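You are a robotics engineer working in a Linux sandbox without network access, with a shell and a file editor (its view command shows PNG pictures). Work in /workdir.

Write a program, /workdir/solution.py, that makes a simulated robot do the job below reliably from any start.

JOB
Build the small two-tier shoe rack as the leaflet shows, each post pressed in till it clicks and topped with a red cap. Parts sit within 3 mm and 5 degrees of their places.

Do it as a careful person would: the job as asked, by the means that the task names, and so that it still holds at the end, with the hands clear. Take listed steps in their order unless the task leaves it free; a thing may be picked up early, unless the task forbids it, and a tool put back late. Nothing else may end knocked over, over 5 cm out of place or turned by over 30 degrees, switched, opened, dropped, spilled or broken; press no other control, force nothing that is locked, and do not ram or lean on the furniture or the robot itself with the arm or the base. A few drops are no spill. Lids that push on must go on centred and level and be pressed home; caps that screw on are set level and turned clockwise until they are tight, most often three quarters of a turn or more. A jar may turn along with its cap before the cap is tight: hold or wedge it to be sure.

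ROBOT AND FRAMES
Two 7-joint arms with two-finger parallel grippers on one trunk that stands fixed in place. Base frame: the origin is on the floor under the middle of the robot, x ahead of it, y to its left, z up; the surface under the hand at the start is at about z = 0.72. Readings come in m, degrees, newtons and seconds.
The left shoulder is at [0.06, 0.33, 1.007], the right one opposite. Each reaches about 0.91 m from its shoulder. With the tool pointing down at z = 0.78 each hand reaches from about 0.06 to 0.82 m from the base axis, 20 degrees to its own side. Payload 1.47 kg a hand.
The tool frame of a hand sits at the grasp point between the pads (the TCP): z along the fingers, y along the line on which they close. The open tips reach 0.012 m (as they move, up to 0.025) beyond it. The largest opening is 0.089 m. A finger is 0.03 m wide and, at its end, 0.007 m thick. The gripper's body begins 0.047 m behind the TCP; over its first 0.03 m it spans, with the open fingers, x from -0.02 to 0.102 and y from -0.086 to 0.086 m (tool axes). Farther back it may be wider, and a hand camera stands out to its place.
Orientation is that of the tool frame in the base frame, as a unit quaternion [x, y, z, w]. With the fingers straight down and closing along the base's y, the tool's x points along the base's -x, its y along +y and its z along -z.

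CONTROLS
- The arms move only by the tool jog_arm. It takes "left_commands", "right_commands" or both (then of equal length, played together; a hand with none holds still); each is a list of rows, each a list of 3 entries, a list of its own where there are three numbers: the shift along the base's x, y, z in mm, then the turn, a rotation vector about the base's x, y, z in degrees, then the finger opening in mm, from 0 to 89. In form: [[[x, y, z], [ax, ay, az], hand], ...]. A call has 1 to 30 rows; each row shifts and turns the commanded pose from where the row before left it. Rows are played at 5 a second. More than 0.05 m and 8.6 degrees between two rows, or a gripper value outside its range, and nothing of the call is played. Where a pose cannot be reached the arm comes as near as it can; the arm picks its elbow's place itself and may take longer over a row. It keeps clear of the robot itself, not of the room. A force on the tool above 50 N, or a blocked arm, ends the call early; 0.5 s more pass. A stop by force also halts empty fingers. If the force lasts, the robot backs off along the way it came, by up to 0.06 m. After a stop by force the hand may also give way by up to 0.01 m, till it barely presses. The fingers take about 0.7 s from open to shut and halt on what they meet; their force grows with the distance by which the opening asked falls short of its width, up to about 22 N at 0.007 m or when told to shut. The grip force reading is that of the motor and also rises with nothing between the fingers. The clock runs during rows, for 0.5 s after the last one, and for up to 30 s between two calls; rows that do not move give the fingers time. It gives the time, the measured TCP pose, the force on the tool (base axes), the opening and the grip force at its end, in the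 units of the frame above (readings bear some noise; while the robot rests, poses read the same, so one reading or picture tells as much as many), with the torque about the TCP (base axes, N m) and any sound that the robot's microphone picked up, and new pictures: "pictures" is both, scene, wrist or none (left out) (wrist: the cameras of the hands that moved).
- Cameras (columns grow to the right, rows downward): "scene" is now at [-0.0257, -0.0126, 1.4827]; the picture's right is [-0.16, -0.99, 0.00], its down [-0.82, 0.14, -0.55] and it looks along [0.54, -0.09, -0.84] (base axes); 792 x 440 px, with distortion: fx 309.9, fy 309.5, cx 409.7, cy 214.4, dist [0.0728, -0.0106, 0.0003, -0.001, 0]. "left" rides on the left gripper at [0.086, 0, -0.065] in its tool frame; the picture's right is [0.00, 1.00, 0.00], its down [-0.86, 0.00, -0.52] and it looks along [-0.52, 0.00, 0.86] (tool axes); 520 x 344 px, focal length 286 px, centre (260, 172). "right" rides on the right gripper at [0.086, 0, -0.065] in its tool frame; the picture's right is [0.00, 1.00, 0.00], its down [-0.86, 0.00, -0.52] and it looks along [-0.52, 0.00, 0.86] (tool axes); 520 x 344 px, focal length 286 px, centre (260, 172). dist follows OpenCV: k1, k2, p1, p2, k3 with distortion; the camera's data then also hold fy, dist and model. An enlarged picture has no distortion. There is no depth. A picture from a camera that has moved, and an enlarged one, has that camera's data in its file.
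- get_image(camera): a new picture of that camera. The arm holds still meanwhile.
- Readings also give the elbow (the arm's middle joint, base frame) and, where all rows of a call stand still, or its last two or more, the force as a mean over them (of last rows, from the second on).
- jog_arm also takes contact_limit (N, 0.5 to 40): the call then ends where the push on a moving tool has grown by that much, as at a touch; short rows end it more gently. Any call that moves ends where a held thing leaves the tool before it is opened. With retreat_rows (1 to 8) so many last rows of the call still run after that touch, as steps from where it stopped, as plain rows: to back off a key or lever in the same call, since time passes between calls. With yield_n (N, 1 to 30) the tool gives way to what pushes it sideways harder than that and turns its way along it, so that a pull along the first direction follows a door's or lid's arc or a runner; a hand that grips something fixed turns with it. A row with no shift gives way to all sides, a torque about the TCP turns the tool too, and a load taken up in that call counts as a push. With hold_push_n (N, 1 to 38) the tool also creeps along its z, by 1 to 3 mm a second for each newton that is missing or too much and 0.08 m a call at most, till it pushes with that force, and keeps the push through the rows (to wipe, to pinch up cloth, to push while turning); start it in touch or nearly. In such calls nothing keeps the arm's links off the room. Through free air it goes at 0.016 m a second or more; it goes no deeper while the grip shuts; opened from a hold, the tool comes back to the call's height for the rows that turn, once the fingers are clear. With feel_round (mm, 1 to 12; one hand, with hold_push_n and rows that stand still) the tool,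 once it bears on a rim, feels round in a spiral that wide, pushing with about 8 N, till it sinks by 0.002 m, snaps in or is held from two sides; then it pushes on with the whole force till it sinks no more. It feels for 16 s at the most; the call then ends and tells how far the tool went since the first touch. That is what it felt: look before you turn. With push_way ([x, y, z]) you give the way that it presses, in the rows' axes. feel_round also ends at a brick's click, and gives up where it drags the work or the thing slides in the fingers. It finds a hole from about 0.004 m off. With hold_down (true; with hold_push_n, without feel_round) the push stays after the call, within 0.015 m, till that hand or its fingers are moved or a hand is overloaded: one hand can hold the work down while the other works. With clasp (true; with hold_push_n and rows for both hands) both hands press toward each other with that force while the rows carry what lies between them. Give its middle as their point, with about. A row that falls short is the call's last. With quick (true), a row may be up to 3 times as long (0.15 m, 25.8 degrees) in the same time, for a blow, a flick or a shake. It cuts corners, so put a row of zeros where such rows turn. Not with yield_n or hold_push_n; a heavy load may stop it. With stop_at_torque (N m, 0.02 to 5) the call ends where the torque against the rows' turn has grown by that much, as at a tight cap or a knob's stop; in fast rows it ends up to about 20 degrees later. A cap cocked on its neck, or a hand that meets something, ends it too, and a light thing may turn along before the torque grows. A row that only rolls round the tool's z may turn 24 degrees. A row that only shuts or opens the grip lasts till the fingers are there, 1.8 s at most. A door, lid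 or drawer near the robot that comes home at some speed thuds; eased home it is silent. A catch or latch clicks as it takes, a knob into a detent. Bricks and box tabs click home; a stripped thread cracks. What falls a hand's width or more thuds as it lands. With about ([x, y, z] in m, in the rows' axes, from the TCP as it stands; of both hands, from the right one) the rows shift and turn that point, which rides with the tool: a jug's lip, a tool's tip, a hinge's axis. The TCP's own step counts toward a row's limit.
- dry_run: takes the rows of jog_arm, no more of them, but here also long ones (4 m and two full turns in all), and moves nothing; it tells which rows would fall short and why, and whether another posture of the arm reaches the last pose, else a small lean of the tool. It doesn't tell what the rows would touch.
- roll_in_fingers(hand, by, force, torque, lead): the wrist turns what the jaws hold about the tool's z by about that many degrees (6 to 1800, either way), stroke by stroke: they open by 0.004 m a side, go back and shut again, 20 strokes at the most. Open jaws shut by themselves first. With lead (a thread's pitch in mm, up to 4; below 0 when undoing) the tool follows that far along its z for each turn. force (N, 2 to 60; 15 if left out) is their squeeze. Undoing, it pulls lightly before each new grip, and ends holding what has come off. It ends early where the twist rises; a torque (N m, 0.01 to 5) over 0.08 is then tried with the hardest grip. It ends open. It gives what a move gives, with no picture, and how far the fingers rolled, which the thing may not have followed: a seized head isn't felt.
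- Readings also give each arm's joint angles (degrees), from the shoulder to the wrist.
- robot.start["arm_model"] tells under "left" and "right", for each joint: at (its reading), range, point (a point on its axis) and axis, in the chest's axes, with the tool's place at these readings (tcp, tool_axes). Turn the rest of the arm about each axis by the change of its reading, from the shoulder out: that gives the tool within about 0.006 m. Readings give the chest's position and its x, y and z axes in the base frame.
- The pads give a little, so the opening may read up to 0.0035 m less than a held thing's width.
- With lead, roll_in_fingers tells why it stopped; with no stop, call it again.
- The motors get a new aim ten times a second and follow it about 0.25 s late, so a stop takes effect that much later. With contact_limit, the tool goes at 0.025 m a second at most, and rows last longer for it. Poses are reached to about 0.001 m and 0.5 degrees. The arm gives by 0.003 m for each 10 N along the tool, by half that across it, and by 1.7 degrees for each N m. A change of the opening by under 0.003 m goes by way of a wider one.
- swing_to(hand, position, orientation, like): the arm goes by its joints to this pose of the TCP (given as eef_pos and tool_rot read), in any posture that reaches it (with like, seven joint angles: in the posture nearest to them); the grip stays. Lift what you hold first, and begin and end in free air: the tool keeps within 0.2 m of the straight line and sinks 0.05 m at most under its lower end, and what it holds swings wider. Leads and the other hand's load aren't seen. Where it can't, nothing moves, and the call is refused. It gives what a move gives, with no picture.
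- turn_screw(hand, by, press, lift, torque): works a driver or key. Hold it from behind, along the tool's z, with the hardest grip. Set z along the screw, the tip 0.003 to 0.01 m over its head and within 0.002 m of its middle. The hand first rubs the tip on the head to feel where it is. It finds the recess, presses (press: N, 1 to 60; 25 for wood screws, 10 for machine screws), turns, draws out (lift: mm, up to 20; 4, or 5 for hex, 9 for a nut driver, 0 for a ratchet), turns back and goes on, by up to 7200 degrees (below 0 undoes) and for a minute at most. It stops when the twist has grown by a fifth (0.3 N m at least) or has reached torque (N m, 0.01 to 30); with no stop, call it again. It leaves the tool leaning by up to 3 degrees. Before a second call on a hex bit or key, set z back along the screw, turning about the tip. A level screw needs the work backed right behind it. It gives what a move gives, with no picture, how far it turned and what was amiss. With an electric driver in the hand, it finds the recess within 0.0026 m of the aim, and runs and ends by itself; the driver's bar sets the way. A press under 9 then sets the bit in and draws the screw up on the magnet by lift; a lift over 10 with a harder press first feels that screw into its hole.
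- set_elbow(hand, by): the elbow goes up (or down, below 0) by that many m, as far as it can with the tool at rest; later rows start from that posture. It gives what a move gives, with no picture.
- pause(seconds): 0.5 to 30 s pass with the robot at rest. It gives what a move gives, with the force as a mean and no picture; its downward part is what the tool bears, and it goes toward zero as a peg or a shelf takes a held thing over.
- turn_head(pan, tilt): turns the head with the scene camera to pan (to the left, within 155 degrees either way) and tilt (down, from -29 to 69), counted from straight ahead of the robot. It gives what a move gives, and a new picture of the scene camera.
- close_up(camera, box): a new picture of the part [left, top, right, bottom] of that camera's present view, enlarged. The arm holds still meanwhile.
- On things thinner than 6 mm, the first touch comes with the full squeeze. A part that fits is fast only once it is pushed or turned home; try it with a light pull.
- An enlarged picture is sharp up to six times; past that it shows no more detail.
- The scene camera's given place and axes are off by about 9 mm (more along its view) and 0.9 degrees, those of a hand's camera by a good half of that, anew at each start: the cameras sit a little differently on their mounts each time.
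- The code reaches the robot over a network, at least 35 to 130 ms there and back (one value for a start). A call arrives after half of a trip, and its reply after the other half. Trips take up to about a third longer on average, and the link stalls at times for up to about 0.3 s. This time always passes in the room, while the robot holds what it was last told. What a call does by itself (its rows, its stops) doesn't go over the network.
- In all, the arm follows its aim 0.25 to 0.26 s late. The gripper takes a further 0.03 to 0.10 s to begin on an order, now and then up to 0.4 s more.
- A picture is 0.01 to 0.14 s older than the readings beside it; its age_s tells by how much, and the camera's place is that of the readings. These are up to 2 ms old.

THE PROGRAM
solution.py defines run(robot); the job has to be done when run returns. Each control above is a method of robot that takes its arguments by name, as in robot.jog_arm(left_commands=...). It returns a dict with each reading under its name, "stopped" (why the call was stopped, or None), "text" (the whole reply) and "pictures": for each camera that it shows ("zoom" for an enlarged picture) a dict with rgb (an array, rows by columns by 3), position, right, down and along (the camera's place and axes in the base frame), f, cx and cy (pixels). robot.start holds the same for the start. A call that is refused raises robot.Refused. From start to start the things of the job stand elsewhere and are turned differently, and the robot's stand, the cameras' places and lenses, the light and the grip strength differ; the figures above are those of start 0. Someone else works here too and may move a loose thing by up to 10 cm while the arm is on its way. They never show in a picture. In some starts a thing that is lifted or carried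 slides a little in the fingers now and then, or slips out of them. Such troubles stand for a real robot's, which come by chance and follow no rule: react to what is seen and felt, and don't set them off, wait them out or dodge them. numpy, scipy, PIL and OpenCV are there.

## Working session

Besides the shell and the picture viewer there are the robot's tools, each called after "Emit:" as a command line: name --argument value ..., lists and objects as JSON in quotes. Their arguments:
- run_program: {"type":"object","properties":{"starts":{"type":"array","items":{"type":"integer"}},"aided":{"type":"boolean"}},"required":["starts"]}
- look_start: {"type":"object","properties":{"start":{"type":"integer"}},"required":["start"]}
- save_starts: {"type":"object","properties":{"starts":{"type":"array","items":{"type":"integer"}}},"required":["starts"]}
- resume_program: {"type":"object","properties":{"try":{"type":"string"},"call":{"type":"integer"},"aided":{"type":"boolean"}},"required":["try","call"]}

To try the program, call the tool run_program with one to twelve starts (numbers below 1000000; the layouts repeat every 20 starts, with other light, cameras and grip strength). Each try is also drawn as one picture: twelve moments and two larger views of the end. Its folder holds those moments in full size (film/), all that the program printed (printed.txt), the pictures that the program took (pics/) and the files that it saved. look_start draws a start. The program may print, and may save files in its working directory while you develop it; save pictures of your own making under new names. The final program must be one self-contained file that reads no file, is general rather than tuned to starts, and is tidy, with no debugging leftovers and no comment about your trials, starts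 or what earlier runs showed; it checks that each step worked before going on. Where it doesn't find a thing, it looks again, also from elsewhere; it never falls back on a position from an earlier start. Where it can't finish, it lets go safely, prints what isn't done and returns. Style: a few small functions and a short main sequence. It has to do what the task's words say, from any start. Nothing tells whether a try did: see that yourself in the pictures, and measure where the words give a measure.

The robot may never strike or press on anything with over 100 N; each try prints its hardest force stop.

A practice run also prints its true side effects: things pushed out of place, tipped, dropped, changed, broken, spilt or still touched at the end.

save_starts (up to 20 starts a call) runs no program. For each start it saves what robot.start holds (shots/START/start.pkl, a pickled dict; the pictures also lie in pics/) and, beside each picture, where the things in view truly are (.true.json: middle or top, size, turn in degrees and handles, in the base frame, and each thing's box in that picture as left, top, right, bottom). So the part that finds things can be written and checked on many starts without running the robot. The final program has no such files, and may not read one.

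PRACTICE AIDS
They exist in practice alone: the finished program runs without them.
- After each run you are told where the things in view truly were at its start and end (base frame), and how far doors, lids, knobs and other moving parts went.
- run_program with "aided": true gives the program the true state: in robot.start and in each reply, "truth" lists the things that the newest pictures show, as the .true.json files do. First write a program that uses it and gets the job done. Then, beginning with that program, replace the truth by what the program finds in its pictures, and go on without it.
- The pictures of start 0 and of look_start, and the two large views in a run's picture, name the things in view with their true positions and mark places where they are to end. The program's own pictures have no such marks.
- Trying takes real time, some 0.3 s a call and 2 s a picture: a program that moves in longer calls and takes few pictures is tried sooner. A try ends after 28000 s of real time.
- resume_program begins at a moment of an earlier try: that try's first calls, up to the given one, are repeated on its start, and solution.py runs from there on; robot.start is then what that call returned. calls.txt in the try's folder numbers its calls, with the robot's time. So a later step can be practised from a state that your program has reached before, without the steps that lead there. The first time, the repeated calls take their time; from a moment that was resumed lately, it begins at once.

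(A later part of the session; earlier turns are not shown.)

```bash
cd /workdir && cat src/1_parts.py src/2_*.py
```

```text
"""Builds the two-tier shoe rack in the leaflet's order: posts, rails, rods, caps.

Parts are found by fitting their outlines to the pictures. Each is looked at before it is
taken, measured again in the fingers, lowered gently into its place and then checked.
Lengths are in metres, angles in degrees, and a pose is a 4 x 4 matrix.
"""
from contextlib import suppress
from dataclasses import dataclass, field
from functools import cached_property, partial
from itertools import permutations, product

import cv2
import numpy as np
from numpy.linalg import inv, norm
from scipy import ndimage
from scipy.spatial.transform import Rotation


class Setback(Exception):
    """A step went wrong in a way that a fresh look and another try may mend."""


# ---------------------------------------------------------------- geometry

X, Y, Z = np.eye(3)


def pose(position=(0, 0, 0), turn=(0, 0, 0)):
    frame = np.eye(4)
    frame[:3, :3] = Rotation.from_rotvec(turn, degrees=True).as_matrix()
    frame[:3, 3] = position
    return frame


def pose_of_axes(position, *axes):
    frame = pose(position)
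    frame[:3, :3] = Rotation.from_matrix(np.column_stack(axes)).as_matrix()
    return frame


def apply(frame, points):
    return np.asarray(points) @ np.swapaxes(frame[..., :3, :3], -1, -2) + frame[..., None, :3, 3]


def shifted(frame, shift):
    moved = frame.copy()
    moved[..., :3, 3] += shift
    return moved


def turn_between(start, end):
    return Rotation.from_matrix(end[:3, :3] @ start[:3, :3].T).as_rotvec(degrees=True)


def distance(one, other):
    return norm(one[:3, 3] - other[:3, 3])


def unit(vectors):
    return vectors / np.maximum(norm(vectors, axis=-1, keepdims=True), 1e-9)


def dot(a, b):
    return (a * b).sum(-1)


def box(xs, ys, zs):
    return np.array(list(product(xs, ys, zs)), float)


def chain(start, end, radius, step=0.012):
    """A row of balls, each as (x, y, z, radius)."""
    centres = np.linspace(start, end, int(norm(np.subtract(end, start)) / step) + 2)
    return np.column_stack([centres, np.full(len(centres), radius)])


def ring(count=24):
    angles = np.linspace(0, 2 * np.pi, count, endpoint=False)
    return np.outer(np.cos(angles), Y) + np.outer(np.sin(angles), Z)


def lathe(*profile):
    """The corners of a body of revolution about x, from (x, radius) pairs."""
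    return np.vstack([x * X + radius * ring() for x, radius in profile])


# ---------------------------------------------------------------- the parts


@dataclass(eq=False)
class Shape:
    """What a camera sees of a thing."""
    pieces: list                                # convex bodies whose outline shows
    blanks: list = field(default_factory=list)  # convex bodies that only hide
    marks: list = field(default_factory=list)   # edges on its faces: (point, tangent, facing)
    colour: str = "dark"


@dataclass(eq=False)
class Kind:
    """A kind of part. Its long axis is x, about its middle."""
    name: str
    shape: Shape
    half: float       # half its length
    radius: float
    width: float      # where it is gripped
    opening: float    # of the fingers, before and after
    pinch: float      # where along x it is gripped
    depth: float      # how far the fingertips go down past that point
    slack: float      # how much less will do where they meet something
    engage: float     # how far it slides into its place
    push: float       # the force that sets it home, N
    heights: tuple    # of its middle over the board as it rests: as delivered, then elsewhere
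    seats: list       # its places, in the lower tier's frame
    looseness: tuple = (1.5, 4)  # how far it may lean and turn from a guess at how it lies
    round: bool = True
    holder: list = field(default_factory=list)  # the stand it comes in, as balls about its foot

    @property
    def bulk(self):
        """A box round it, as its x, y and z ranges."""
        return [((-self.half, self.half), *[(-self.radius, self.radius)] * 2)]


@dataclass(eq=False)
class Part:
    kind: Kind
    pose: np.ndarray

    @property
    def stands(self):
        return abs(self.pose[2, 0]) > 0.9

    @property
    def shape(self):
        return STANDING_POST if self.kind is POST and self.stands else self.kind.shape

    def bodies(self):
        return [apply(self.pose, body) for body in self.shape.pieces + self.shape.blanks]

    def spine(self):
        """Its two ends and its middle."""
        return apply(self.pose, np.outer((-1, 0, 1), self.kind.half * X))

    def balls(self):
        reach = self.kind.half - self.kind.radius / 2
        return chain(*apply(self.pose, [-reach * X, reach * X]), self.kind.radius)


UPRIGHT = pose(turn=-90 * Y)
HALF_TURN = pose(turn=180 * Z)
CORNERS = [(0.105, 0.14), (-0.105, 0.14), (0.105, -0.14), (-0.105, -0.14)]
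NOTCHES = (0.066, 0.022, -0.022, -0.066)
NOTCH_HALF = 0.0086
ROD_STEEL = 0.1365  # half the length of a rod between its black tips


def tier_shape():
    """The lower tier, about the point on the board under its middle."""
    bar = np.vstack([box((-0.116, 0.116), (-0.0108, 0.0108), (0.024,)),
                     box((-0.115, 0.115), (-0.01, 0.01), (0.0012,)),
                     box((-0.1177, 0.1177), (-0.0108, 0.0108), (0.004, 0.0222)),
                     box((-0.116, 0.116), (-0.0126, 0.0126), (0.004, 0.0222))])
    socket = apply(UPRIGHT, lathe((0.022, 0.0127), (0.0413, 0.0127), (0.042, 0.012)))
    return Shape([bar + y * Y for y in (-0.14, 0.14)] + [socket + (x, y, 0) for x, y in CORNERS],
                 [box((x - 0.006, x + 0.006), (-0.128, 0.128), (0.007, 0.019)) for x in NOTCHES])


def post_shape():
    return Shape([lathe((-0.0815, 0.0054), (-0.0795, 0.0074), (-0.0645, 0.0074)),
                  lathe((-0.0645, 0.0114), (-0.0615, 0.0114), (-0.053, 0.0096)),
                  lathe((-0.053, 0.0096), (0.0405, 0.0096)),
                  lathe((0.039, 0.0096), (0.042, 0.0114), (0.0455, 0.0114)),
                  lathe((0.0455, 0.0074), (0.0795, 0.0074), (0.0815, 0.0054))])


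def rail_shape():
    """A rail with its notches on top, open towards +y."""
    ends = sorted([-0.118, 0.118] + [x + s * NOTCH_HALF for x in NOTCHES for s in (-1, 1)])
    side, top = 0.0131, 0.0105
    pieces = [box((ends[0], ends[-1]), (-side, side), (-top, -0.003)),
              box((ends[0], ends[-1]), (-side, -0.003), (-top, top))]
    return Shape(pieces + [box(ends[i:i + 2], (-side, side), (-top, top)) for i in range(0, 10, 2)])


def rod_shape():
    """A steel rod, known by its two black tips."""
    tips = [lathe((s * ROD_STEEL, 0.0063), (s * 0.1417, 0.0063), (s * 0.1427, 0.0053)) for s in (-1, 1)]
    marks = [(s * ROD_STEEL * X + 0.0062 * out, np.cross(out, -s * X), out)
             for s in (-1, 1) for out in ring(32)]
    return Shape(tips, [lathe((-ROD_STEEL, 0.0061), (ROD_STEEL, 0.0061))], marks)


def cap_shape():
    """A cap, open towards -x."""
    return Shape([lathe((-0.0116, 0.0119), (0.006, 0.0119), (0.0085, 0.0108), (0.0102, 0.0084),
                        (0.0113, 0.0056), (0.012, 0.001))], colour="red")


TIER = tier_shape()
STANDING_POST = Shape(post_shape().pieces[1:])  # its foot is down a hole
LEAFLET = Shape([box((0, 0.002), (-0.21, 0.21), (0, 0.297))], colour="pale")
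POST = Kind("post", post_shape(), half=0.0815, radius=0.0114, width=0.0148, opening=0.036,
            pinch=0.0625, depth=0.015, slack=0.009, engage=0.017, push=9,
            heights=(0.0825, 0.0114, 0.0004, 0.03), looseness=(8, 4),
            seats=[pose((x, y, 0.1065)) @ UPRIGHT for x, y in CORNERS],
            holder=[chain((-0.03, y, 0.009), (0.03, y, 0.009), 0.009) for y in (-0.008, 0.008)])
RAIL = Kind("rail", rail_shape(), half=0.118, radius=0.013, width=0.026, opening=0.032,
            pinch=0, depth=0.009, slack=0.012, engage=0.036, push=7,
            heights=(0.0108, -0.0002, 0.026), round=False,
            seats=[pose((0, 0.14, 0.163), 180 * Z), pose((0, -0.14, 0.163))])
ROD = Kind("rod", rod_shape(), half=0.1427, radius=0.0063, width=0.0122, opening=0.026,
           pinch=0, depth=0.013, slack=0.009, engage=0.014, push=5,
           heights=(0.016, 0.0063, -0.0047, 0.028, 0.18),
           seats=[pose((x, 0, 0.1663), 90 * Z) for x in NOTCHES],
           holder=[chain((x, -0.018, 0.008), (x, 0.018, 0.008), 0.008) for x in (-0.09, 0.09)])
CAP = Kind("cap", cap_shape(), half=0.0116, radius=0.012, width=0.0236, opening=0.036,
           pinch=0, depth=0.0095, slack=0.006, engage=0.014, push=10,
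           heights=(0.0116, 0.0006), looseness=(1.5, 20),
           seats=[pose((x, y, 0.1855)) @ UPRIGHT for x, y in CORNERS])
STEPS = (POST, RAIL, ROD, CAP)


# ---------------------------------------------------------------- fitting outlines to pictures

EDGE_NOISE = 0.0004


class View:
    """An undistorted picture, its camera's pose, and what spoils parts of it."""

    def __init__(self, picture, mount):
        rgb = picture["rgb"].astype(np.float32)
        self.light = {"dark": cv2.GaussianBlur(rgb.mean(2), (0, 0), 0.8),
                      "red": cv2.GaussianBlur(100 - 100 * redness(rgb), (0, 0), 0.8),
                      "pale": cv2.GaussianBlur(255 - rgb[..., 2], (0, 0), 0.8)}
        self.colourful = np.ptp(rgb, axis=2) > 0.28 * rgb.max(2) + 10
        self.size = np.array(rgb.shape[1::-1])
        self.focal = picture["f"]
        self.centre = np.array([picture["cx"], picture["cy"]]) - 0.5
        self.given = camera_pose(picture)
        self.pose = self.given @ mount
        self.covered = self.mask([])    # by the robot
        self.cluttered = self.mask([])  # by other parts
        self.printed = self.mask([])    # with pictures of parts, which a search must pass over

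    def pixels(self, points):
        """Where points of the camera's frame show."""
        return self.centre + self.focal * points[..., :2] / np.maximum(points[..., 2:], 0.01)

    def project(self, points):
        return self.pixels((points - self.pose[:3, 3]) @ self.pose[:3, :3])

    def point_at(self, pixel, height):
        ray = self.pose[:3, :3] @ np.append((pixel - self.centre) / self.focal, 1)
        return self.pose[:3, 3] + ray * (height - self.pose[2, 3]) / ray[2]

    def mask(self, outlines, grow=0):
        mask = np.zeros(self.size[::-1], np.uint8)
        for corners in outlines:
            hull = cv2.convexHull(np.clip(corners * 16, -1e7, 1e7).astype(np.int32))
            cv2.fillConvexPoly(mask, hull, 1, shift=4)
        return cv2.dilate(mask, np.ones((2 * grow + 1,) * 2, np.uint8))

    def shows(self, points):
        """Whether these points lie in the picture with nothing known in the way."""
        return not sample(self.covered | self.cluttered, self.project(points), 1).any()

    def mask_of(self, bodies, grow=2):
        ahead = [b for b in bodies if ((b - self.pose[:3, 3]) @ self.pose[:3, 2]).max() > 0.01]
        return self.mask([self.project(body) for body in ahead], grow)

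    @cached_property
    def darkness(self):
        """How much darker each spot is than the ground around it, from 0 to 1."""
        width = int(0.09 * self.focal / (self.pose[2, 3] - 0.7)) | 1
        grey = self.light["dark"] + 1
        ground = cv2.morphologyEx(grey, cv2.MORPH_CLOSE, np.ones((width, width), np.uint8))
        return 1 - grey / ground

    @cached_property
    def edge_maps(self):
        """For each of 16 directions, how steeply the picture turns lighter that way near by."""
        down, right = np.gradient(np.log(self.light["dark"] + 15))
        steep, angle = np.hypot(down, right), np.arctan2(down, right)
        width = 2 * round(0.0025 * self.focal / (self.pose[2, 3] - 0.65)) + 1
        return np.array([cv2.dilate(steep * (np.cos(angle - way) > 0.94), np.ones((width, width)))
                         for way in np.arange(16) * np.pi / 8])


def camera_pose(picture):
    return pose_of_axes(picture["position"], picture["right"], picture["down"], picture["along"])


def redness(rgb):
    red, green, blue = np.moveaxis(rgb, -1, 0)
    return (red - np.maximum(green, blue)) / (red + 12)


def sample(image, pixels, outside=0, order=0):
    return ndimage.map_coordinates(image, [pixels[..., 1], pixels[..., 0]], order=order,
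                                   cval=outside)


def hull_samples(corners, pixels, spacing=3):
    """Evenly spaced points on a convex body's outline, with their outward normals."""
    first = cv2.convexHull(pixels.astype(np.float32), returnPoints=False)[:, 0]
    second = np.roll(first, -1)
    sides = pixels[second] - pixels[first]
    run = np.append(0, np.cumsum(norm(sides, axis=1)))
    spacing = max(spacing, run[-1] / 400)
    steps = np.arange(spacing / 2, run[-1], spacing)
    k = np.searchsorted(run, steps) - 1
    share = ((steps - run[k]) / np.diff(run)[k])[:, None]
    points = corners[first[k]] * (1 - share) + corners[second[k]] * share
    return points, unit(sides[k, ::-1] * (1, -1))


def visible_edges(shape, view, seen):
    """The shape's points on edges that should show, and their normals to the light side."""
    def shows(points):
        return view.pixels(apply(seen, points))

    points, normals = map(np.vstack, zip(*[hull_samples(p, shows(p)) for p in shape.pieces]))
    spoilt = view.mask([shows(body) for body in shape.pieces + shape.blanks])
    if shape.colour == "dark":
        spoilt |= view.cluttered
    free = sample(spoilt, shows(points) + 2.5 * normals, 1) == 0
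    points, normals = points[free], normals[free]
    if shape.marks:
        at, tangent, facing = np.swapaxes(np.array(shape.marks, float), 0, 1)
        front = dot(unit(facing), unit(inv(seen)[:3, 3] - at)) > 0.2
        along = unit(shows(at + 1e-4 * tangent) - shows(at))
        points = np.vstack([points, at[front]])
        normals = np.vstack([normals, along[front, ::-1] * (-1, 1)])
    pixels = shows(points)
    inside = (pixels > 4).all(1) & (pixels < view.size - 5).all(1)
    keep = inside & (sample(view.covered, pixels, 1) == 0)
    return points[keep], normals[keep]


@dataclass
class Edges:
    """Points of a shape and the picture's edges that were matched to them."""
    points: np.ndarray
    normals: np.ndarray
    pixels: np.ndarray
    scale: np.ndarray     # metres a pixel
    strength: np.ndarray  # of the step in brightness; 0 where there is none

    def misfit(self, view, seen):
        return dot(view.pixels(apply(seen, self.points)) - self.pixels, self.normals) * self.scale


def match_edges(shape, view, seen, reach):
    """Finds, within reach of each edge of the shape, the best step from dark to light."""
    points, normals = visible_edges(shape, view, seen)
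    placed = apply(seen, points)
    pixels, scale = view.pixels(placed), placed[:, 2] / view.focal
    span = np.clip(reach / np.median(scale), 2.5, 80) if len(points) else 2.5
    offsets = np.arange(-span - 1.5, span + 1.6, 0.5)
    lines = pixels[:, None] + offsets[:, None] * normals[:, None]
    profile = sample(view.light[shape.colour], lines, np.nan, order=1)
    slope = np.nan_to_num((profile[:, 3:] - profile[:, :-3]) / (profile[:, 3:] + 15))
    offsets = (offsets[3:] + offsets[:-3]) / 2
    peak = (slope[:, 1:-1] >= slope[:, :-2]) & (slope[:, 1:-1] >= slope[:, 2:])
    merit = peak * slope[:, 1:-1] * np.exp(-0.5 * (offsets[1:-1] / span) ** 2)
    rows, k = np.arange(len(points)), merit.argmax(1) + 1
    rise = np.nan_to_num(profile[:, 3:] - profile[:, :-3])
    a, b, c = (rise[rows, k + i] for i in (-1, 0, 1))
    offset = offsets[k] + 0.25 * np.clip((a - c) / np.minimum(a - 2 * b + c, -1e-6), -4, 4)
    strength = np.where(merit[rows, k - 1] > 0.035, slope[rows, k], 0)
    return Edges(points, normals, pixels + offset[:, None] * normals, scale, strength)


def align(shape, views, model, slack, reaches, matched=None):
    """Finds the unknowns for which model(unknowns), the shape's pose in each camera, fits best.

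    Each round matches edges within its reach; the first uses those given as matched, if any.
    """
    values, ones = np.zeros(len(slack)), np.eye(len(slack))
    for reach in reaches:
        found = matched or [match_edges(shape, view, seen, reach)
                            for view, seen in zip(views, model(values * slack))]
        matched = None
        worth = np.concatenate([(e.strength > 0) * min(1, 40 / max(len(e.scale), 1)) for e in found])

        def misfits(guess):
            return np.concatenate([edges.misfit(view, seen) for edges, view, seen
                                   in zip(found, views, model(guess * slack))]) / EDGE_NOISE

        for _ in range(3):
            now = misfits(values)
            slopes = np.array([(misfits(values + 1e-3 * one) - now) / 1e-3 for one in ones])
            weighted = slopes * worth / (1 + (now * EDGE_NOISE * 4 / reach) ** 2)
            values = values - np.linalg.solve(weighted @ slopes.T + ones, weighted @ now + values)
    return values * slack


def support(shape, frame, views, among=None):
    """The share of the shape's visible edges, or of those picked, that the pictures bear out."""
    agree = []
    for view in views:
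        seen = inv(view.pose) @ frame
        edges = match_edges(shape, view, seen, 0.002)
        close = abs(edges.misfit(view, seen)) < np.maximum(0.0008, edges.scale)
        score = close * np.minimum(edges.strength / 0.05, 1)
        agree += list(score[among(edges)] if among else score)
    return sum(agree) / max(len(agree), 6 if among else 12)


def nudge(values):
    return pose(values[:3], values[3:6])


def fit(shape, start, views, slack, axes=None, reaches=(0.008, 0.004, 0.002, 0.0012)):
    """Refines a pose. The slack is three shifts and three turns, in the given axes."""
    axes = pose(start[:3, 3]) if axes is None else axes
    held, cameras = inv(axes) @ start, [inv(view.pose) @ axes for view in views]

    def model(values):
        moved = nudge(values) @ held
        return [camera @ moved for camera in cameras]

    return axes @ nudge(align(shape, views, model, np.array(slack), reaches)) @ held


def best_fit(shape, starts, views, slack, enough=0.8, **options):
    """Fits from one start after another until one is good. Gives the best pose and its support."""
    best = None, -1
    for start in starts:
        frame = fit(shape, start, views, slack, **options)
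        best = max(best, (frame, support(shape, frame, views)), key=lambda found: found[1])
        if best[1] >= enough:
            break
    return best


# ---------------------------------------------------------------- searching pictures


def grid(middle, half_x, half_y, height, step=0.003):
    xs, ys = (np.arange(-half, half, step) for half in (half_x, half_y))
    return box(xs + middle[0], ys + middle[1], (height,))


def edge_score(view, points, tangent, outward, clear=0.14):
    """For each row of points, how clearly the picture turns lighter outward across it, 0 to 1."""
    pixels = view.project(points)
    step, out = (view.project(points + 1e-3 * way[:, None]) - pixels for way in (tangent, outward))
    normal = step[..., ::-1] * (1, -1)
    normal *= np.sign(dot(normal, out))[..., None]
    way = np.round(np.arctan2(normal[..., 1], normal[..., 0]) * 8 / np.pi) % 16
    steep = ndimage.map_coordinates(view.edge_maps, [way, pixels[..., 1], pixels[..., 0]], order=0)
    unknown = sample(view.cluttered, pixels + 3 * unit(normal))
    return np.where(unknown, 0.4, np.minimum(steep / clear, 1)).mean(1)


def stick_scores(kind, view, middles, stance):
    """How well the picture's edges show the flanks and the ends of sticks with these middles."""
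    corners = np.vstack(Part(kind, shifted(stance, -stance[:3, 3])).bodies())
    axis, sight = np.tile(stance[:3, 0], (len(middles), 1)), middles - view.pose[:3, 3]
    side = unit(np.cross(axis, sight))
    tip, facing = unit(np.cross(sight, side)), np.cross(axis, side)
    along = np.outer(np.linspace(-0.8, 0.8, 12), kind.half * axis[0])

    def line(out, sign):
        points = middles + out * side * (out * side @ corners.T).max(1, keepdims=True)
        return edge_score(view, points[:, None] + along, axis, sign * side,
                          0.07 if kind is ROD else 0.14)

    def end(outward):
        corner = corners[(outward @ corners.T).argmax(1)]
        points = middles + corner - dot(corner, side)[:, None] * side
        return edge_score(view, points[:, None], side, outward)

    ends = [end(tip), end(-tip)]
    if kind is not ROD:
        return (line(1, 1) + line(-1, -1)) / 2, np.mean(ends, axis=0)
    # On shiny steel any two edges count that run all along it, and so do the tips' inner ends.
    lines = np.sort([line(out, sign) for out in (-1, 0, 1) for sign in (1, -1)], axis=0)
    ends += [edge_score(view, (middles + s * ROD_STEEL * axis + kind.radius * facing)[:, None],
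                        side, -s * axis) for s in (1, -1)]
    return lines[-2:].mean(0), np.mean(ends, axis=0)


def stick_guesses(kind, view, middles, stances, count):
    """The likeliest poses of a stick with dark ends, from its possible middles and orientations."""
    dark = np.uint8((view.darkness > 0.3) & (view.covered == 0))
    bare = dark & (view.cluttered == 0)
    scored = []
    for stance in stances:
        spots, axis = middles, stance[:3, 0]
        reach, top = (kind.half - 0.003) * axis, 0.006 * (1 - abs(axis[2])) * Z
        for end in (reach, -reach):
            spots = spots[sample(dark, view.project(spots + end + top)) > 0]
        probes = np.linspace(-reach, reach, 2 if kind is ROD else 8) + top
        spots = spots[sample(bare, view.project(spots[:, None] + probes)).mean(1) >= 0.5]
        if len(spots):
            flanks, ends = stick_scores(kind, view, spots, stance)
            scores = flanks * ends if kind is ROD else 0.8 * flanks + 0.2 * ends
            scored += [(scores[k], shifted(stance, spots[k])) for k in np.flatnonzero(scores > 0.45)]
    guesses = []
    for _, frame in sorted(scored, key=lambda entry: -entry[0]):
        if all(distance(frame, other) > 0.02 for other in guesses):
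            guesses.append(frame)
        if len(guesses) == count:
            break
    return guesses


def belief(part, view):
    """How sure it is that a part fitted to a view is real; over 0.5 it is taken to be."""
    kind, share = part.kind, support(part.shape, part.pose, [view])
    if kind is CAP:
        return share + 0.1
    if kind is ROD:
        tips = support(part.shape, part.pose, [view], lambda e: abs(e.points[:, 0]) > ROD_STEEL + 0.001)
        flanks = stick_scores(ROD, view, part.pose[None, :3, 3], part.pose)[0][0]
        return share * flanks - (0.1 if tips > 0.5 else 0.3)
    inside = view.mask_of(part.bodies(), 0) > 0
    shown = inside & (view.covered == 0) & (view.cluttered == 0)
    if (shown.sum() <= 0.5 * inside.sum() or np.percentile(view.darkness[shown], 25) < 0.2
            or view.colourful[shown].mean() > 0.5):
        return 0
    ends = support(part.shape, part.pose, [view], lambda e: abs(e.points[:, 0]) > 0.75 * kind.half)
    if kind is POST and not part.stands:  # it may lie across other things, which hide its ends
        return 0.7 * share + 0.3 * ends - 0.15
    return min(share, ends)


def red_guesses(view, height):
    """The middles of red blobs of a cap's size."""
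    red = (view.light["red"] < 58) & (view.covered == 0) & (view.printed == 0)
    _, _, stats, centres = cv2.connectedComponentsWithStats(red.astype(np.uint8))
    spots = []
    for (_, _, width, tall, area), centre in zip(stats[1:], centres[1:]):
        spot = view.point_at(centre, height)
        size = np.sqrt(area) * ((spot - view.pose[:3, 3]) @ view.pose[:3, 2]) / view.focal
        if 0.009 < size < 0.042 and area > 0.3 * max(width, tall) ** 2:
            spots.append(spot)
    return spots


def cap_end_agrees(frame, view):
    """Whether the end of a cap that faces the camera shows a dark bore just if it should."""
    facing = frame[:3, 0] @ unit(view.pose[:3, 3] - frame[:3, 3])
    bore, rim = (np.median(sample(view.light["dark"], view.project(apply(frame, lathe((x, radius))))))
                 for x, radius in [(np.sign(facing) * CAP.half, r) for r in (0.005, 0.0095)])
    return abs(facing) < 0.3 or (bore < 0.7 * rim) == (facing < 0)


def notch_evidence(frame, views):
    """How much more uneven a rail's top looks where its notches should be than opposite them."""
    lines = np.array([[box(x + np.linspace(-0.011, 0.011, 23), (y,), (0.0105,)) for x in NOTCHES]
                      for y in (0.0075, -0.0075)])
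    evidence = []
    for view in views:
        pixels = view.project(apply(frame, lines))
        uneven = np.ptp(np.log(sample(view.light["dark"], pixels, order=1) + 15), axis=-1)
        evidence += list((uneven[0] - uneven[1])[sample(view.covered, pixels, 1).max((0, 2)) == 0])
    return np.median(evidence) if len(evidence) > 1 else 0


def refit(part, views, board):
    """The loose part as these views show it, and its support. It takes two to tell its height."""
    kind, frames, stereo = part.kind, [part.pose], len(views) > 1

    def fitted(start, rise):
        lean, turn = (0.3, 0.1) if Part(kind, start).stands else kind.looseness
        return fit(part.shape, start, views, (0.01, 0.01, rise, lean, lean, turn))

    def merit(frame):
        if kind is CAP:
            return (support(kind.shape, frame, views) + 0.03 * frame[2, 0]
                    + 0.25 * sum(cap_end_agrees(frame, view) for view in views))
        return notch_evidence(frame, views) if kind is RAIL else support(part.shape, frame, views)

    if kind is RAIL or kind is POST and not part.stands:
        frames.append(part.pose @ HALF_TURN)
    if kind is CAP and stereo:
        stances = [UPRIGHT, inv(UPRIGHT)] + [pose(turn=yaw * Z) for yaw in range(0, 360, 30)]
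        frames = [shifted(stance, part.pose[:3, 3]) for stance in stances]
    frame = max((fitted(start, 0.01 if stereo else 0.0002) for start in frames), key=merit)
    drop = min((frame[2, 3] - board - height for height in kind.heights), key=abs)
    if stereo and abs(drop) < 0.002:
        frame = fitted(shifted(frame, -drop * Z), 0.0002)
    return Part(kind, frame), support(part.shape, frame, views)


def look_alikes(part, eye):
    """Poses that look much like the part's from this eye but lie aside, lower, higher or aslant."""
    upward = (eye - part.pose[:3, 3]) / (eye[2] - part.pose[2, 3])
    shifts = [0 * X, -upward, upward, X, -X, Y, -Y, 2.2 * upward]
    poses = [shifted(part.pose, 0.011 * shift) for shift in shifts]
    if part.kind is CAP or part.stands:
        return poses
    for first, second in sorted(permutations((-0.011, 0, 0.012, 0.026, 0.045), 2), key=norm):
        tail, head = part.spine()[::2] + np.outer((first, second), upward)
        along = unit(head - tail)
        across = unit(np.cross(Z, along))
        poses.append(pose_of_axes((tail + head) / 2, along, across, np.cross(along, across)))
    return poses


def pin_down(part, views, eye, board):
    """The part as two close views show it, or None. Each view may be off by a few millimetres."""
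    best, most = None, 0.4
    for start in look_alikes(part, eye):
        seen, share = refit(Part(part.kind, start), views, board)
        if share > most:
            singles = [Part(part.kind, fit(seen.shape, seen.pose, [view], (0.002,) * 3 + (0.1,) * 3,
                                           reaches=(0.005, 0.002, 0.0012))) for view in views]
            apart = np.mean([support(one.shape, one.pose, [view]) for one, view in zip(singles, views)])
            if (share > 0.62 or apart > 0.8) and max(map(belief, singles, views)) > 0.5:
                best, most = seen, share
        if most > 0.8:
            break
    return best
```

```bash
cd /workdir && cat src/3_*.py src/4_*.py
```

```text
# ---------------------------------------------------------------- the arms

SIDES = {"left": 1, "right": -1}
DOWN = pose(turn=180 * Y)
HAND_CAMERA = pose_of_axes((0.086, 0, -0.065), Y, (-0.856, 0, -0.517), (-0.517, 0, 0.856))
UPPER_ARM, FOREARM, WRIST_OFFSET, TOOL_LENGTH = 0.2977, 0.3511, 0.076, 0.247
WIDE_OPEN = 0.089
REST_JOINTS = [-20, -30, -28, 127, -14, 80, 18]


def tool_turn(yaw, tilt=0):
    """Fingers down, turned about the vertical, then tilted towards the camera's side."""
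    return pose(turn=yaw * Z) @ DOWN @ pose(turn=tilt * Y)


def finger_boxes(opening):
    """The fingers as boxes in the tool's frame, each as its x, y and z ranges."""
    gap, tip = opening / 2, 0.025 - 0.013 * (opening / WIDE_OPEN) ** 3
    steps = [(0.015, 0.008, tip - 0.02, tip), (0.015, 0.02, -0.03, tip - 0.02),
             (0.02, 0.042, -0.06, tip - 0.04)]
    return [((-half, half), sorted((s * gap, s * (gap + thick))), (top, end))
            for half, thick, top, end in steps for s in (-1, 1)]


def hand_boxes(opening):
    return finger_boxes(opening) + [((-0.025, 0.025), (-0.066, 0.066), (-0.1, -0.045)),
                                    ((-0.043, 0.043), (-0.058, 0.058), (-0.3, -0.1)),
                                    ((-0.062, -0.03), (-0.02, 0.02), (-0.15, -0.08)),
                                    ((0.03, 0.107), (-0.025, 0.025), (-0.125, -0.044))]


def box_gaps(frames, boxes, balls):
    """For each frame, the least gap between its boxes and the balls."""
    boxes = np.array(boxes, np.float32)
    local = abs(apply(inv(frames), balls[:, :3]).astype(np.float32)[:, :, None] - boxes.mean(2))
    beyond = local - np.ptp(boxes, axis=2) / 2
    gaps = norm(np.maximum(beyond, 0), axis=-1) + np.minimum(beyond.max(-1), 0)
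    return (gaps.min(2) - balls[:, 3]).min(1)


class Rig:
    """The robot, its latest readings, and how its cameras truly sit on their mounts."""

    def __init__(self, robot):
        self.robot = robot
        self.readings = dict(robot.start)
        self.pictures = dict(robot.start["pictures"])
        self.mounts = {camera: pose() for camera in ("scene", *SIDES)}
        self.hands = [Hand(self, side) for side in SIDES]
        self.sounds = []

    def call(self, control, **arguments):
        try:
            reply = getattr(self.robot, control)(**arguments)
        except self.robot.Refused as reason:
            raise Setback(f"{control} was refused ({reason})") from reason
        self.readings.update(reply)
        self.pictures.update(reply.get("pictures") or {})
        self.sounds.append(str(reply.get("heard", "")))
        return reply

    def view(self, camera, points):
        """A new picture, enlarged as far as it can be with these points in it."""
        whole = dict(self.pictures[camera])
        if camera in SIDES:
            frame = self.hand(camera).pose @ HAND_CAMERA
            whole.update(zip(("right", "down", "along", "position"), frame[:3].T))
        wide = View(whole, self.mounts[camera])
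        pixels = np.clip(wide.project(np.asarray(points)), 0, wide.size)
        half = np.clip(np.max((np.ptp(pixels, axis=0) + 16) / wide.size), 1 / 6, 1) * wide.size / 2
        middle = np.clip((pixels.min(0) + pixels.max(0)) / 2, half, wide.size - half)
        corners = np.round([*(middle - half), *(middle + half)], 1).tolist()
        view = View(self.call("close_up", camera=camera, box=corners)["pictures"]["zoom"],
                    self.mounts[camera])
        view.camera = camera
        hands = [self.hand(camera)] if camera in SIDES else self.hands
        view.covered = view.mask_of([b for hand in hands for b in hand.bodies(camera in SIDES)], 3)
        return view

    def hand(self, side):
        return next(hand for hand in self.hands if hand.side == side)


class Hand:
    """One arm: its geometry and its plain moves."""

    def __init__(self, rig, side):
        self.rig, self.side, self.sign = rig, side, SIDES[side]
        chest = pose_of_axes(rig.readings["chest position"], *rig.readings["chest axes"])
        self.shoulder = apply(chest, [rig.readings["arm_model"][side]["point"][0]])[0]
        self.rest = shifted(tool_turn(180 + 60 * self.sign), (0.25, 0.62 * self.sign, 1.05))
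        self.asked = WIDE_OPEN

    def reading(self, name):
        return np.array(self.rig.readings[f"{self.side}_{name}"])

    @property
    def pose(self):
        turn = Rotation.from_quat(self.reading("tool_rot")).as_rotvec(degrees=True)
        return pose(self.reading("eef_pos"), turn)

    def bodies(self, fingers_only):
        opening = float(self.reading("opening"))
        boxes = finger_boxes(opening) if fingers_only else hand_boxes(opening)
        bodies = [apply(self.pose, box(*ranges)) for ranges in boxes]
        if not fingers_only:
            ball = lathe((-0.05, 0.02), (-0.02, 0.05), (0.02, 0.05), (0.05, 0.02))
            wrist, elbow = self.posture(self.pose)[0], self.reading("elbow")
            outside = unit(np.cross(wrist - elbow, np.cross(elbow - self.shoulder, wrist - elbow)))
            bodies += [np.vstack([ball + wrist, ball + joint])
                       for joint in (apply(self.pose, [-TOOL_LENGTH * Z]), elbow + 0.085 * outside)]
        return bodies

    def posture(self, tools):
        """For tool poses: the wrist's place, the reach to spare, and the last joint's twist."""
        along = tools[..., :3, 2]
        flange = tools[..., :3, 3] - TOOL_LENGTH * along
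        level = unit((flange - self.shoulder) * (1, 1, 0))
        outward = unit(level - dot(level, along)[..., None] * along)
        wrist = flange - WRIST_OFFSET * outward
        spare = UPPER_ARM + FOREARM - norm(wrist - self.shoulder, axis=-1)
        twist = np.arctan2(dot(outward, tools[..., :3, 1]), dot(outward, tools[..., :3, 0]))
        return wrist, spare, np.degrees(twist)

    def route(self, targets, step=0.04):
        """The poses from here through the targets, turning the way that the wrist allows."""
        poses, twist = [self.pose], self.sign * self.reading("joint angles")[6]
        for end in targets:
            start, turn = poses[-1], turn_between(poses[-1], end)

            def leg(count, spin):
                shares = np.linspace(0, 1, count + 1)[:, None]
                turns = (Rotation.from_rotvec(shares * spin * Z, degrees=True)
                         * Rotation.from_rotvec(shares * turn, degrees=True))
                frames = np.tile(start, (count + 1, 1, 1))
                frames[:, :3, :3] = turns.as_matrix() @ start[:3, :3]
                return shifted(frames, shares * (end[:3, 3] - start[:3, 3]))

            twists = np.unwrap(self.posture(leg(24, 0))[2], period=360)
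            twist += twists[-1] - twists[0]
            spin = -360 * np.sign(twist) if abs(twist) > 184 else 0
            twist += spin
            fine = leg(24, spin)
            angle = sum(norm(turn_between(a, b)) for a, b in zip(fine, fine[1:]))
            poses += list(leg(int(max(distance(start, end) / step, angle / 7.5)) + 1, spin)[1:])
        return np.array(poses)

    def play(self, rows, **limits):
        """Plays rows of (shift, turn). Tells whether they all ran."""
        rows = [[(1000 * np.array(shift)).tolist(), np.array(turn, float).tolist(), 1000 * self.asked]
                for shift, turn in rows]
        return not any(self.rig.call("jog_arm", **{f"{self.side}_commands": rows[k:k + 30]},
                                     **limits)["stopped"] for k in range(0, len(rows), 30))

    def move(self, *targets, step=0.04):
        """Goes through the targets. Tells whether it arrived."""
        poses = self.route(targets, step)
        self.play([(b[:3, 3] - a[:3, 3], turn_between(a, b)) for a, b in zip(poses, poses[1:])])
        return distance(self.pose, poses[-1]) < 0.012 and norm(turn_between(self.pose, poses[-1])) < 4

    def settle(self, target):
        """Goes to a pose near by and takes out what error is left."""
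        self.move(target, step=0.02)
        for _ in range(3):
            now = self.pose
            shift, turn = target[:3, 3] - now[:3, 3], turn_between(now, target)
            if norm(shift) < 0.0006 and norm(turn) < 0.2:
                return
            self.move(shifted(pose(turn=0.7 * turn) @ shifted(now, -now[:3, 3]),
                              now[:3, 3] + 0.7 * shift))
        if distance(self.pose, target) > 0.004:
            raise Setback("the hand did not get where it should")

    def lower(self, drop, force, step):
        """Goes straight down until it feels this force. Tells whether it got all the way."""
        count = int(drop / step) + 1
        return self.play([(-drop / count * Z, 0 * Z)] * count, contact_limit=force)

    def press(self, force, slide=0 * Z, **feeling):
        """Presses down with this force for a moment. Tells whether the hand sank meanwhile."""
        height = self.pose[2, 3]
        self.play([(slide / 6, 0 * Z)] * 6, hold_push_n=force, push_way=[0, 0, -1], **feeling)
        return self.pose[2, 3] < height - 0.005

    def fingers(self, opening):
        self.asked = opening
        self.play([(0 * Z, 0 * Z)] * 2)

    def holds(self, kind):
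        return kind.width - 0.0035 < self.reading("opening") < 2 * kind.radius + 0.0035

    def unfold(self):
        """Swings to the resting pose, with the elbow up and the wrist untwisted."""
        if abs(self.reading("joint angles") - REST_JOINTS).max() > 15:
            with suppress(Setback):  # the arm can work on in the posture that it has
                self.rig.call("swing_to", hand=self.side, position=self.rest[:3, 3].tolist(),
                              orientation=Rotation.from_matrix(self.rest[:3, :3]).as_quat().tolist(),
                              like=REST_JOINTS)


# ---------------------------------------------------------------- what is where

BOARD_HEIGHT = 0.731
FLAT_SLACK = (0.01, 0.01, 0.0002, 0.05, 0.05, 3)
LYING = [pose(turn=yaw * Z) for yaw in range(0, 180, 2)]


class Bench:
    """The rack as far as it is built, the loose parts and the leaflet."""

    def __init__(self, rig):
        self.rig = rig
        self.rack = None     # the lower tier's pose
        self.origin = None   # its pose when first seen
        self.leaflet = None
        self.built = []      # (kind, index of its seat)
        self.loose = []
        self.taken = []      # parts as they lay when they were picked up
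        self.refuted = []    # finds that a close look did not bear out

    @property
    def board(self):
        return self.rack[2, 3]

    def open_seats(self, kind):
        return [k for k in range(len(kind.seats)) if (kind, k) not in self.built]

    def next_seat(self):
        """The first open seat in the leaflet's order, as (kind, index), or None."""
        return next(((kind, k) for kind in STEPS for k in self.open_seats(kind)), None)

    def built_parts(self):
        return [Part(kind, self.rack @ kind.seats[k]) for kind, k in self.built]

    def rack_shape(self):
        shape = Shape(list(TIER.pieces), list(TIER.blanks))
        for kind, k in self.built:
            bodies = shape.pieces if kind in (POST, RAIL) else shape.blanks
            bodies += Part(kind, kind.seats[k]).bodies()
        return shape

    def rack_bodies(self):
        shape = self.rack_shape()
        return [apply(self.rack, body) for body in shape.pieces + shape.blanks]

    def leaflet_bodies(self):
        return [] if self.leaflet is None else [apply(self.leaflet, LEAFLET.pieces[0])]

    def note_clutter(self, view, but=None, rack=True):
        """Marks where other known things show in the view."""
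        bodies = [body for part in self.loose if part is not but for body in part.bodies()]
        view.cluttered = view.printed | view.mask_of(bodies + (self.rack_bodies() if rack else []), 1)
        return view

    def holders(self):
        """The stands that parts have been seen in, each as a frame and balls."""
        return [(shifted(self.origin, (part.pose - self.origin)[:3, 3] * (1, 1, 0)), balls)
                for part in self.loose + self.taken for balls in part.kind.holder
                if abs(part.pose[2, 3] - self.board - part.kind.heights[0]) < 0.004]

    def balls(self, but=None, holders=True):
        """Everything that a hand must keep clear of."""
        tier = [chain((-0.108, y, 0.012), (0.108, y, 0.012), 0.013) for y in (-0.14, 0.14)]
        tier += [chain((x, -0.13, 0.013), (x, 0.13, 0.013), 0.006, 0.02) for x in NOTCHES]
        tier += [[(x, y, 0.03, 0.013)] for x, y in CORNERS]
        groups = [(self.rack, np.vstack(tier))] + (self.holders() if holders else [])
        if self.leaflet is not None:
            groups += [(self.leaflet, chain((0.005, -0.205, z), (0.005, 0.205, z), 0.016, 0.03))
                       for z in np.linspace(0.01, 0.29, 10)]
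        balls = [np.column_stack([apply(frame, b[:, :3]), b[:, 3]]) for frame, b in groups]
        return np.vstack(balls + [part.balls() for part in self.built_parts() + self.loose
                                  if part is not but])

    def area(self, sideways=(-0.62, 0.56)):
        """The corners of the space in which parts may lie, or of a stretch of it."""
        return apply(self.origin, np.vstack([box((-0.27, 0.34), sideways, (0,)),
                                             box((0.2,), np.clip(sideways, -0.42, 0.2), (0.17,))]))

    def find_rack(self, view, middles):
        """Finds the lower tier in a view by its two dark bars."""
        height = middles[0, 2] - 0.012
        bars = [bar if bar[0, 0] > 0 else bar @ HALF_TURN
                for bar in stick_guesses(RAIL, view, middles, LYING, 8)]
        guesses = [shifted(bar @ pose(0.14 * side * Y), (height - bar[2, 3]) * Z)
                   for bar in bars for side in (-1, 1)]
        shape, best = self.rack_shape(), 0.5
        for guess in guesses:
            frame = fit(shape, guess, [view], (0.01, 0.01, 0.01, 1, 1, 3))
            share = min(support(shape, frame, [view], lambda edges: edges.points[:, 1] * side > 0)
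                        for side in (-1, 1))
            if share > best:
                yaw = np.degrees(np.arctan2(frame[1, 0], frame[0, 0]))
                self.rack, best = pose((*frame[:2, 3], height), yaw * Z), share
        return best > 0.5

    def follow_rack(self, views):
        """Updates the rack's pose, in case it was moved. The first view is the scene camera's."""
        starts = [self.rack @ pose((x, y, 0)) for x, y in product((0, 0.012, -0.012), repeat=2)]
        frame, share = best_fit(self.rack_shape(), starts, views, FLAT_SLACK)
        if share > 0.55:
            self.rack = frame
            return share
        views[0].cluttered = views[0].mask([])
        if not self.find_rack(views[0], grid(self.rack[:2, 3], 0.2, 0.32, self.board + 0.012)):
            raise Setback("the rack is not to be seen")
        self.rack = fit(self.rack_shape(), self.rack, views, FLAT_SLACK)
        return support(self.rack_shape(), self.rack, views)

    def calibrate(self, views, mount_slack, rack_slack, reaches, matched=None):
        """Fits the rack's pose and the mounts of the cameras named in mount_slack together."""
        cameras = list(mount_slack)

        def mount(values, camera):
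            change = values[6 + 6 * cameras.index(camera):] if camera in cameras else np.zeros(6)
            return self.rig.mounts[camera] @ nudge(change)

        def model(values):
            rack = self.rack @ nudge(values)
            return [inv(view.given @ mount(values, view.camera)) @ rack for view in views]

        slack = np.concatenate([rack_slack] + [np.repeat(mount_slack[c], 3) for c in cameras])
        values = align(self.rack_shape(), views, model, slack, reaches, matched)
        self.rack = self.rack @ nudge(values)
        self.rig.mounts = {camera: mount(values, camera) for camera in self.rig.mounts}
        for view in views:
            view.pose = view.given @ self.rig.mounts[view.camera]
        return min(np.median([support(self.rack_shape(), self.rack, [view]) for view in views
                              if view.camera == camera]) for camera in cameras)

    def rack_edges(self, view):
        """The rack's edges in a view whose camera may be well off its given place."""
        shifts = sorted(product(0.016 * np.arange(-3, 4), repeat=2), key=norm)
        frame, _ = best_fit(self.rack_shape(), [self.rack @ pose((x, y, 0)) for x, y in shifts],
                            [view], (0.01, 0.01, 0.01, 1, 1, 2), 0.7)
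        return match_edges(self.rack_shape(), view, inv(view.pose) @ frame, 0.002)

    def find_leaflet(self, view):
        """Finds the leaflet that leans behind the rack."""
        starts = [self.rack @ pose((x, y, -0.011), yaw * Z) @ pose(turn=27 * Y)
                  for yaw, x, y in product((0, 9, -9), (0.19, 0.15, 0.23),
                                           (0, -0.04, 0.04, -0.08, 0.08, -0.12, 0.12))]
        frame, share = best_fit(LEAFLET, starts, [view], (0.03, 0.03, 0.001, 0.1, 2, 6), 0.9,
                                reaches=(0.03, 0.015, 0.008, 0.004, 0.002))
        self.leaflet = frame if share > 0.3 else starts[0]

    def survey(self, view, wanted):
        """Checks the loose parts that the view should show, and searches it for the missing ones.

        Parts of the wanted kind are also sought where they may have fallen.
        """
        view.printed = view.mask_of(self.leaflet_bodies(), 1)
        for part in list(self.loose) if view.camera == "scene" else []:
            if self.note_clutter(view, but=part).shows(part.spine()):
                part.pose = fit(part.shape, part.pose, [view], FLAT_SLACK)
                if belief(part, view) < 0.6:
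                    self.loose.remove(part)
        for kind, stances in ((POST, [UPRIGHT]), (RAIL, LYING), (ROD, LYING), (CAP, [UPRIGHT])):
            self.find_parts(kind, view, [(stances, kind.heights[0])], fallen=False)
        rests = [(LYING, height) for height in wanted.heights[1:]]
        if wanted is not CAP:
            leans = [pose(turn=np.degrees(rise / wanted.half) * Y) for rise in (0.015, -0.015)]
            rests.append(([stance @ lean for stance in LYING for lean in leans], 0.02))
        self.find_parts(wanted, view, rests, fallen=wanted is not CAP)

    def missing(self, kind):
        return len(self.open_seats(kind)) - len(self.loose_parts(kind))

    def loose_parts(self, kind):
        return [part for part in self.loose if part.kind is kind]

    def guesses(self, kind, view, stances, height):
        low, high = self.area().min(0)[:2], self.area().max(0)[:2]
        if kind is CAP:
            view.covered |= view.mask_of([body for part in self.built_parts() if part.kind is CAP
                                          for body in part.bodies()], 4)
            return [shifted(UPRIGHT, spot) for spot in red_guesses(view, self.board + height)
                    if (low < spot[:2]).all() and (spot[:2] < high).all()]
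        middles = grid((low + high) / 2, *(high - low) / 2, self.board + height)
        middles = middles[sample(view.covered | view.printed, view.project(middles), 1) == 0]
        return stick_guesses(kind, view, middles, stances, 16)

    def find_parts(self, kind, view, rests, fallen):
        """Adds the missing parts of a kind that fit the view well in one of these rests.

        A rest is stances and a height. One view cannot tell how high a fallen part lies.
        """
        count = None
        while self.missing(kind) > 0 and count != len(self.loose):
            count = len(self.loose)
            self.note_clutter(view)
            parts = [refit(Part(kind, guess), [view], self.board)[0]
                     for rest in rests for guess in self.guesses(kind, view, *rest)]
            for part in sorted(parts, key=lambda part: -belief(part, view)):
                doubts = sum(other.kind is kind and distance(other.pose, part.pose) < 0.015
                             for other in self.refuted)
                if (self.missing(kind) > 0 and doubts < 2 and (fallen or not self.collides(part))
                        and belief(part, self.note_clutter(view)) > 0.5):
                    self.loose.append(part)

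    def seated(self, kind, seat, views):
        """How well the views bear out that a seat is filled."""
        built, self.built = self.built, [entry for entry in self.built if entry != (kind, seat)]
        views = [self.note_clutter(view, rack=kind is not CAP) for view in views]
        self.built = built
        frame = fit(kind.shape, self.rack @ kind.seats[seat], views, (0.0003,) * 3 + (0.2,) * 3,
                    reaches=(0.002, 0.0012))
        if kind is RAIL and notch_evidence(frame, views) < 0:
            return 0
        return support(kind.shape, frame, views)

    def collides(self, part):
        """Whether the part would lie within another one."""
        mine, others = part.balls(), self.balls(but=part, holders=False)
        gaps = norm(mine[:, None, :3] - others[:, :3], axis=-1) - mine[:, None, 3] - others[:, 3]
        return gaps.min() < -0.008
```

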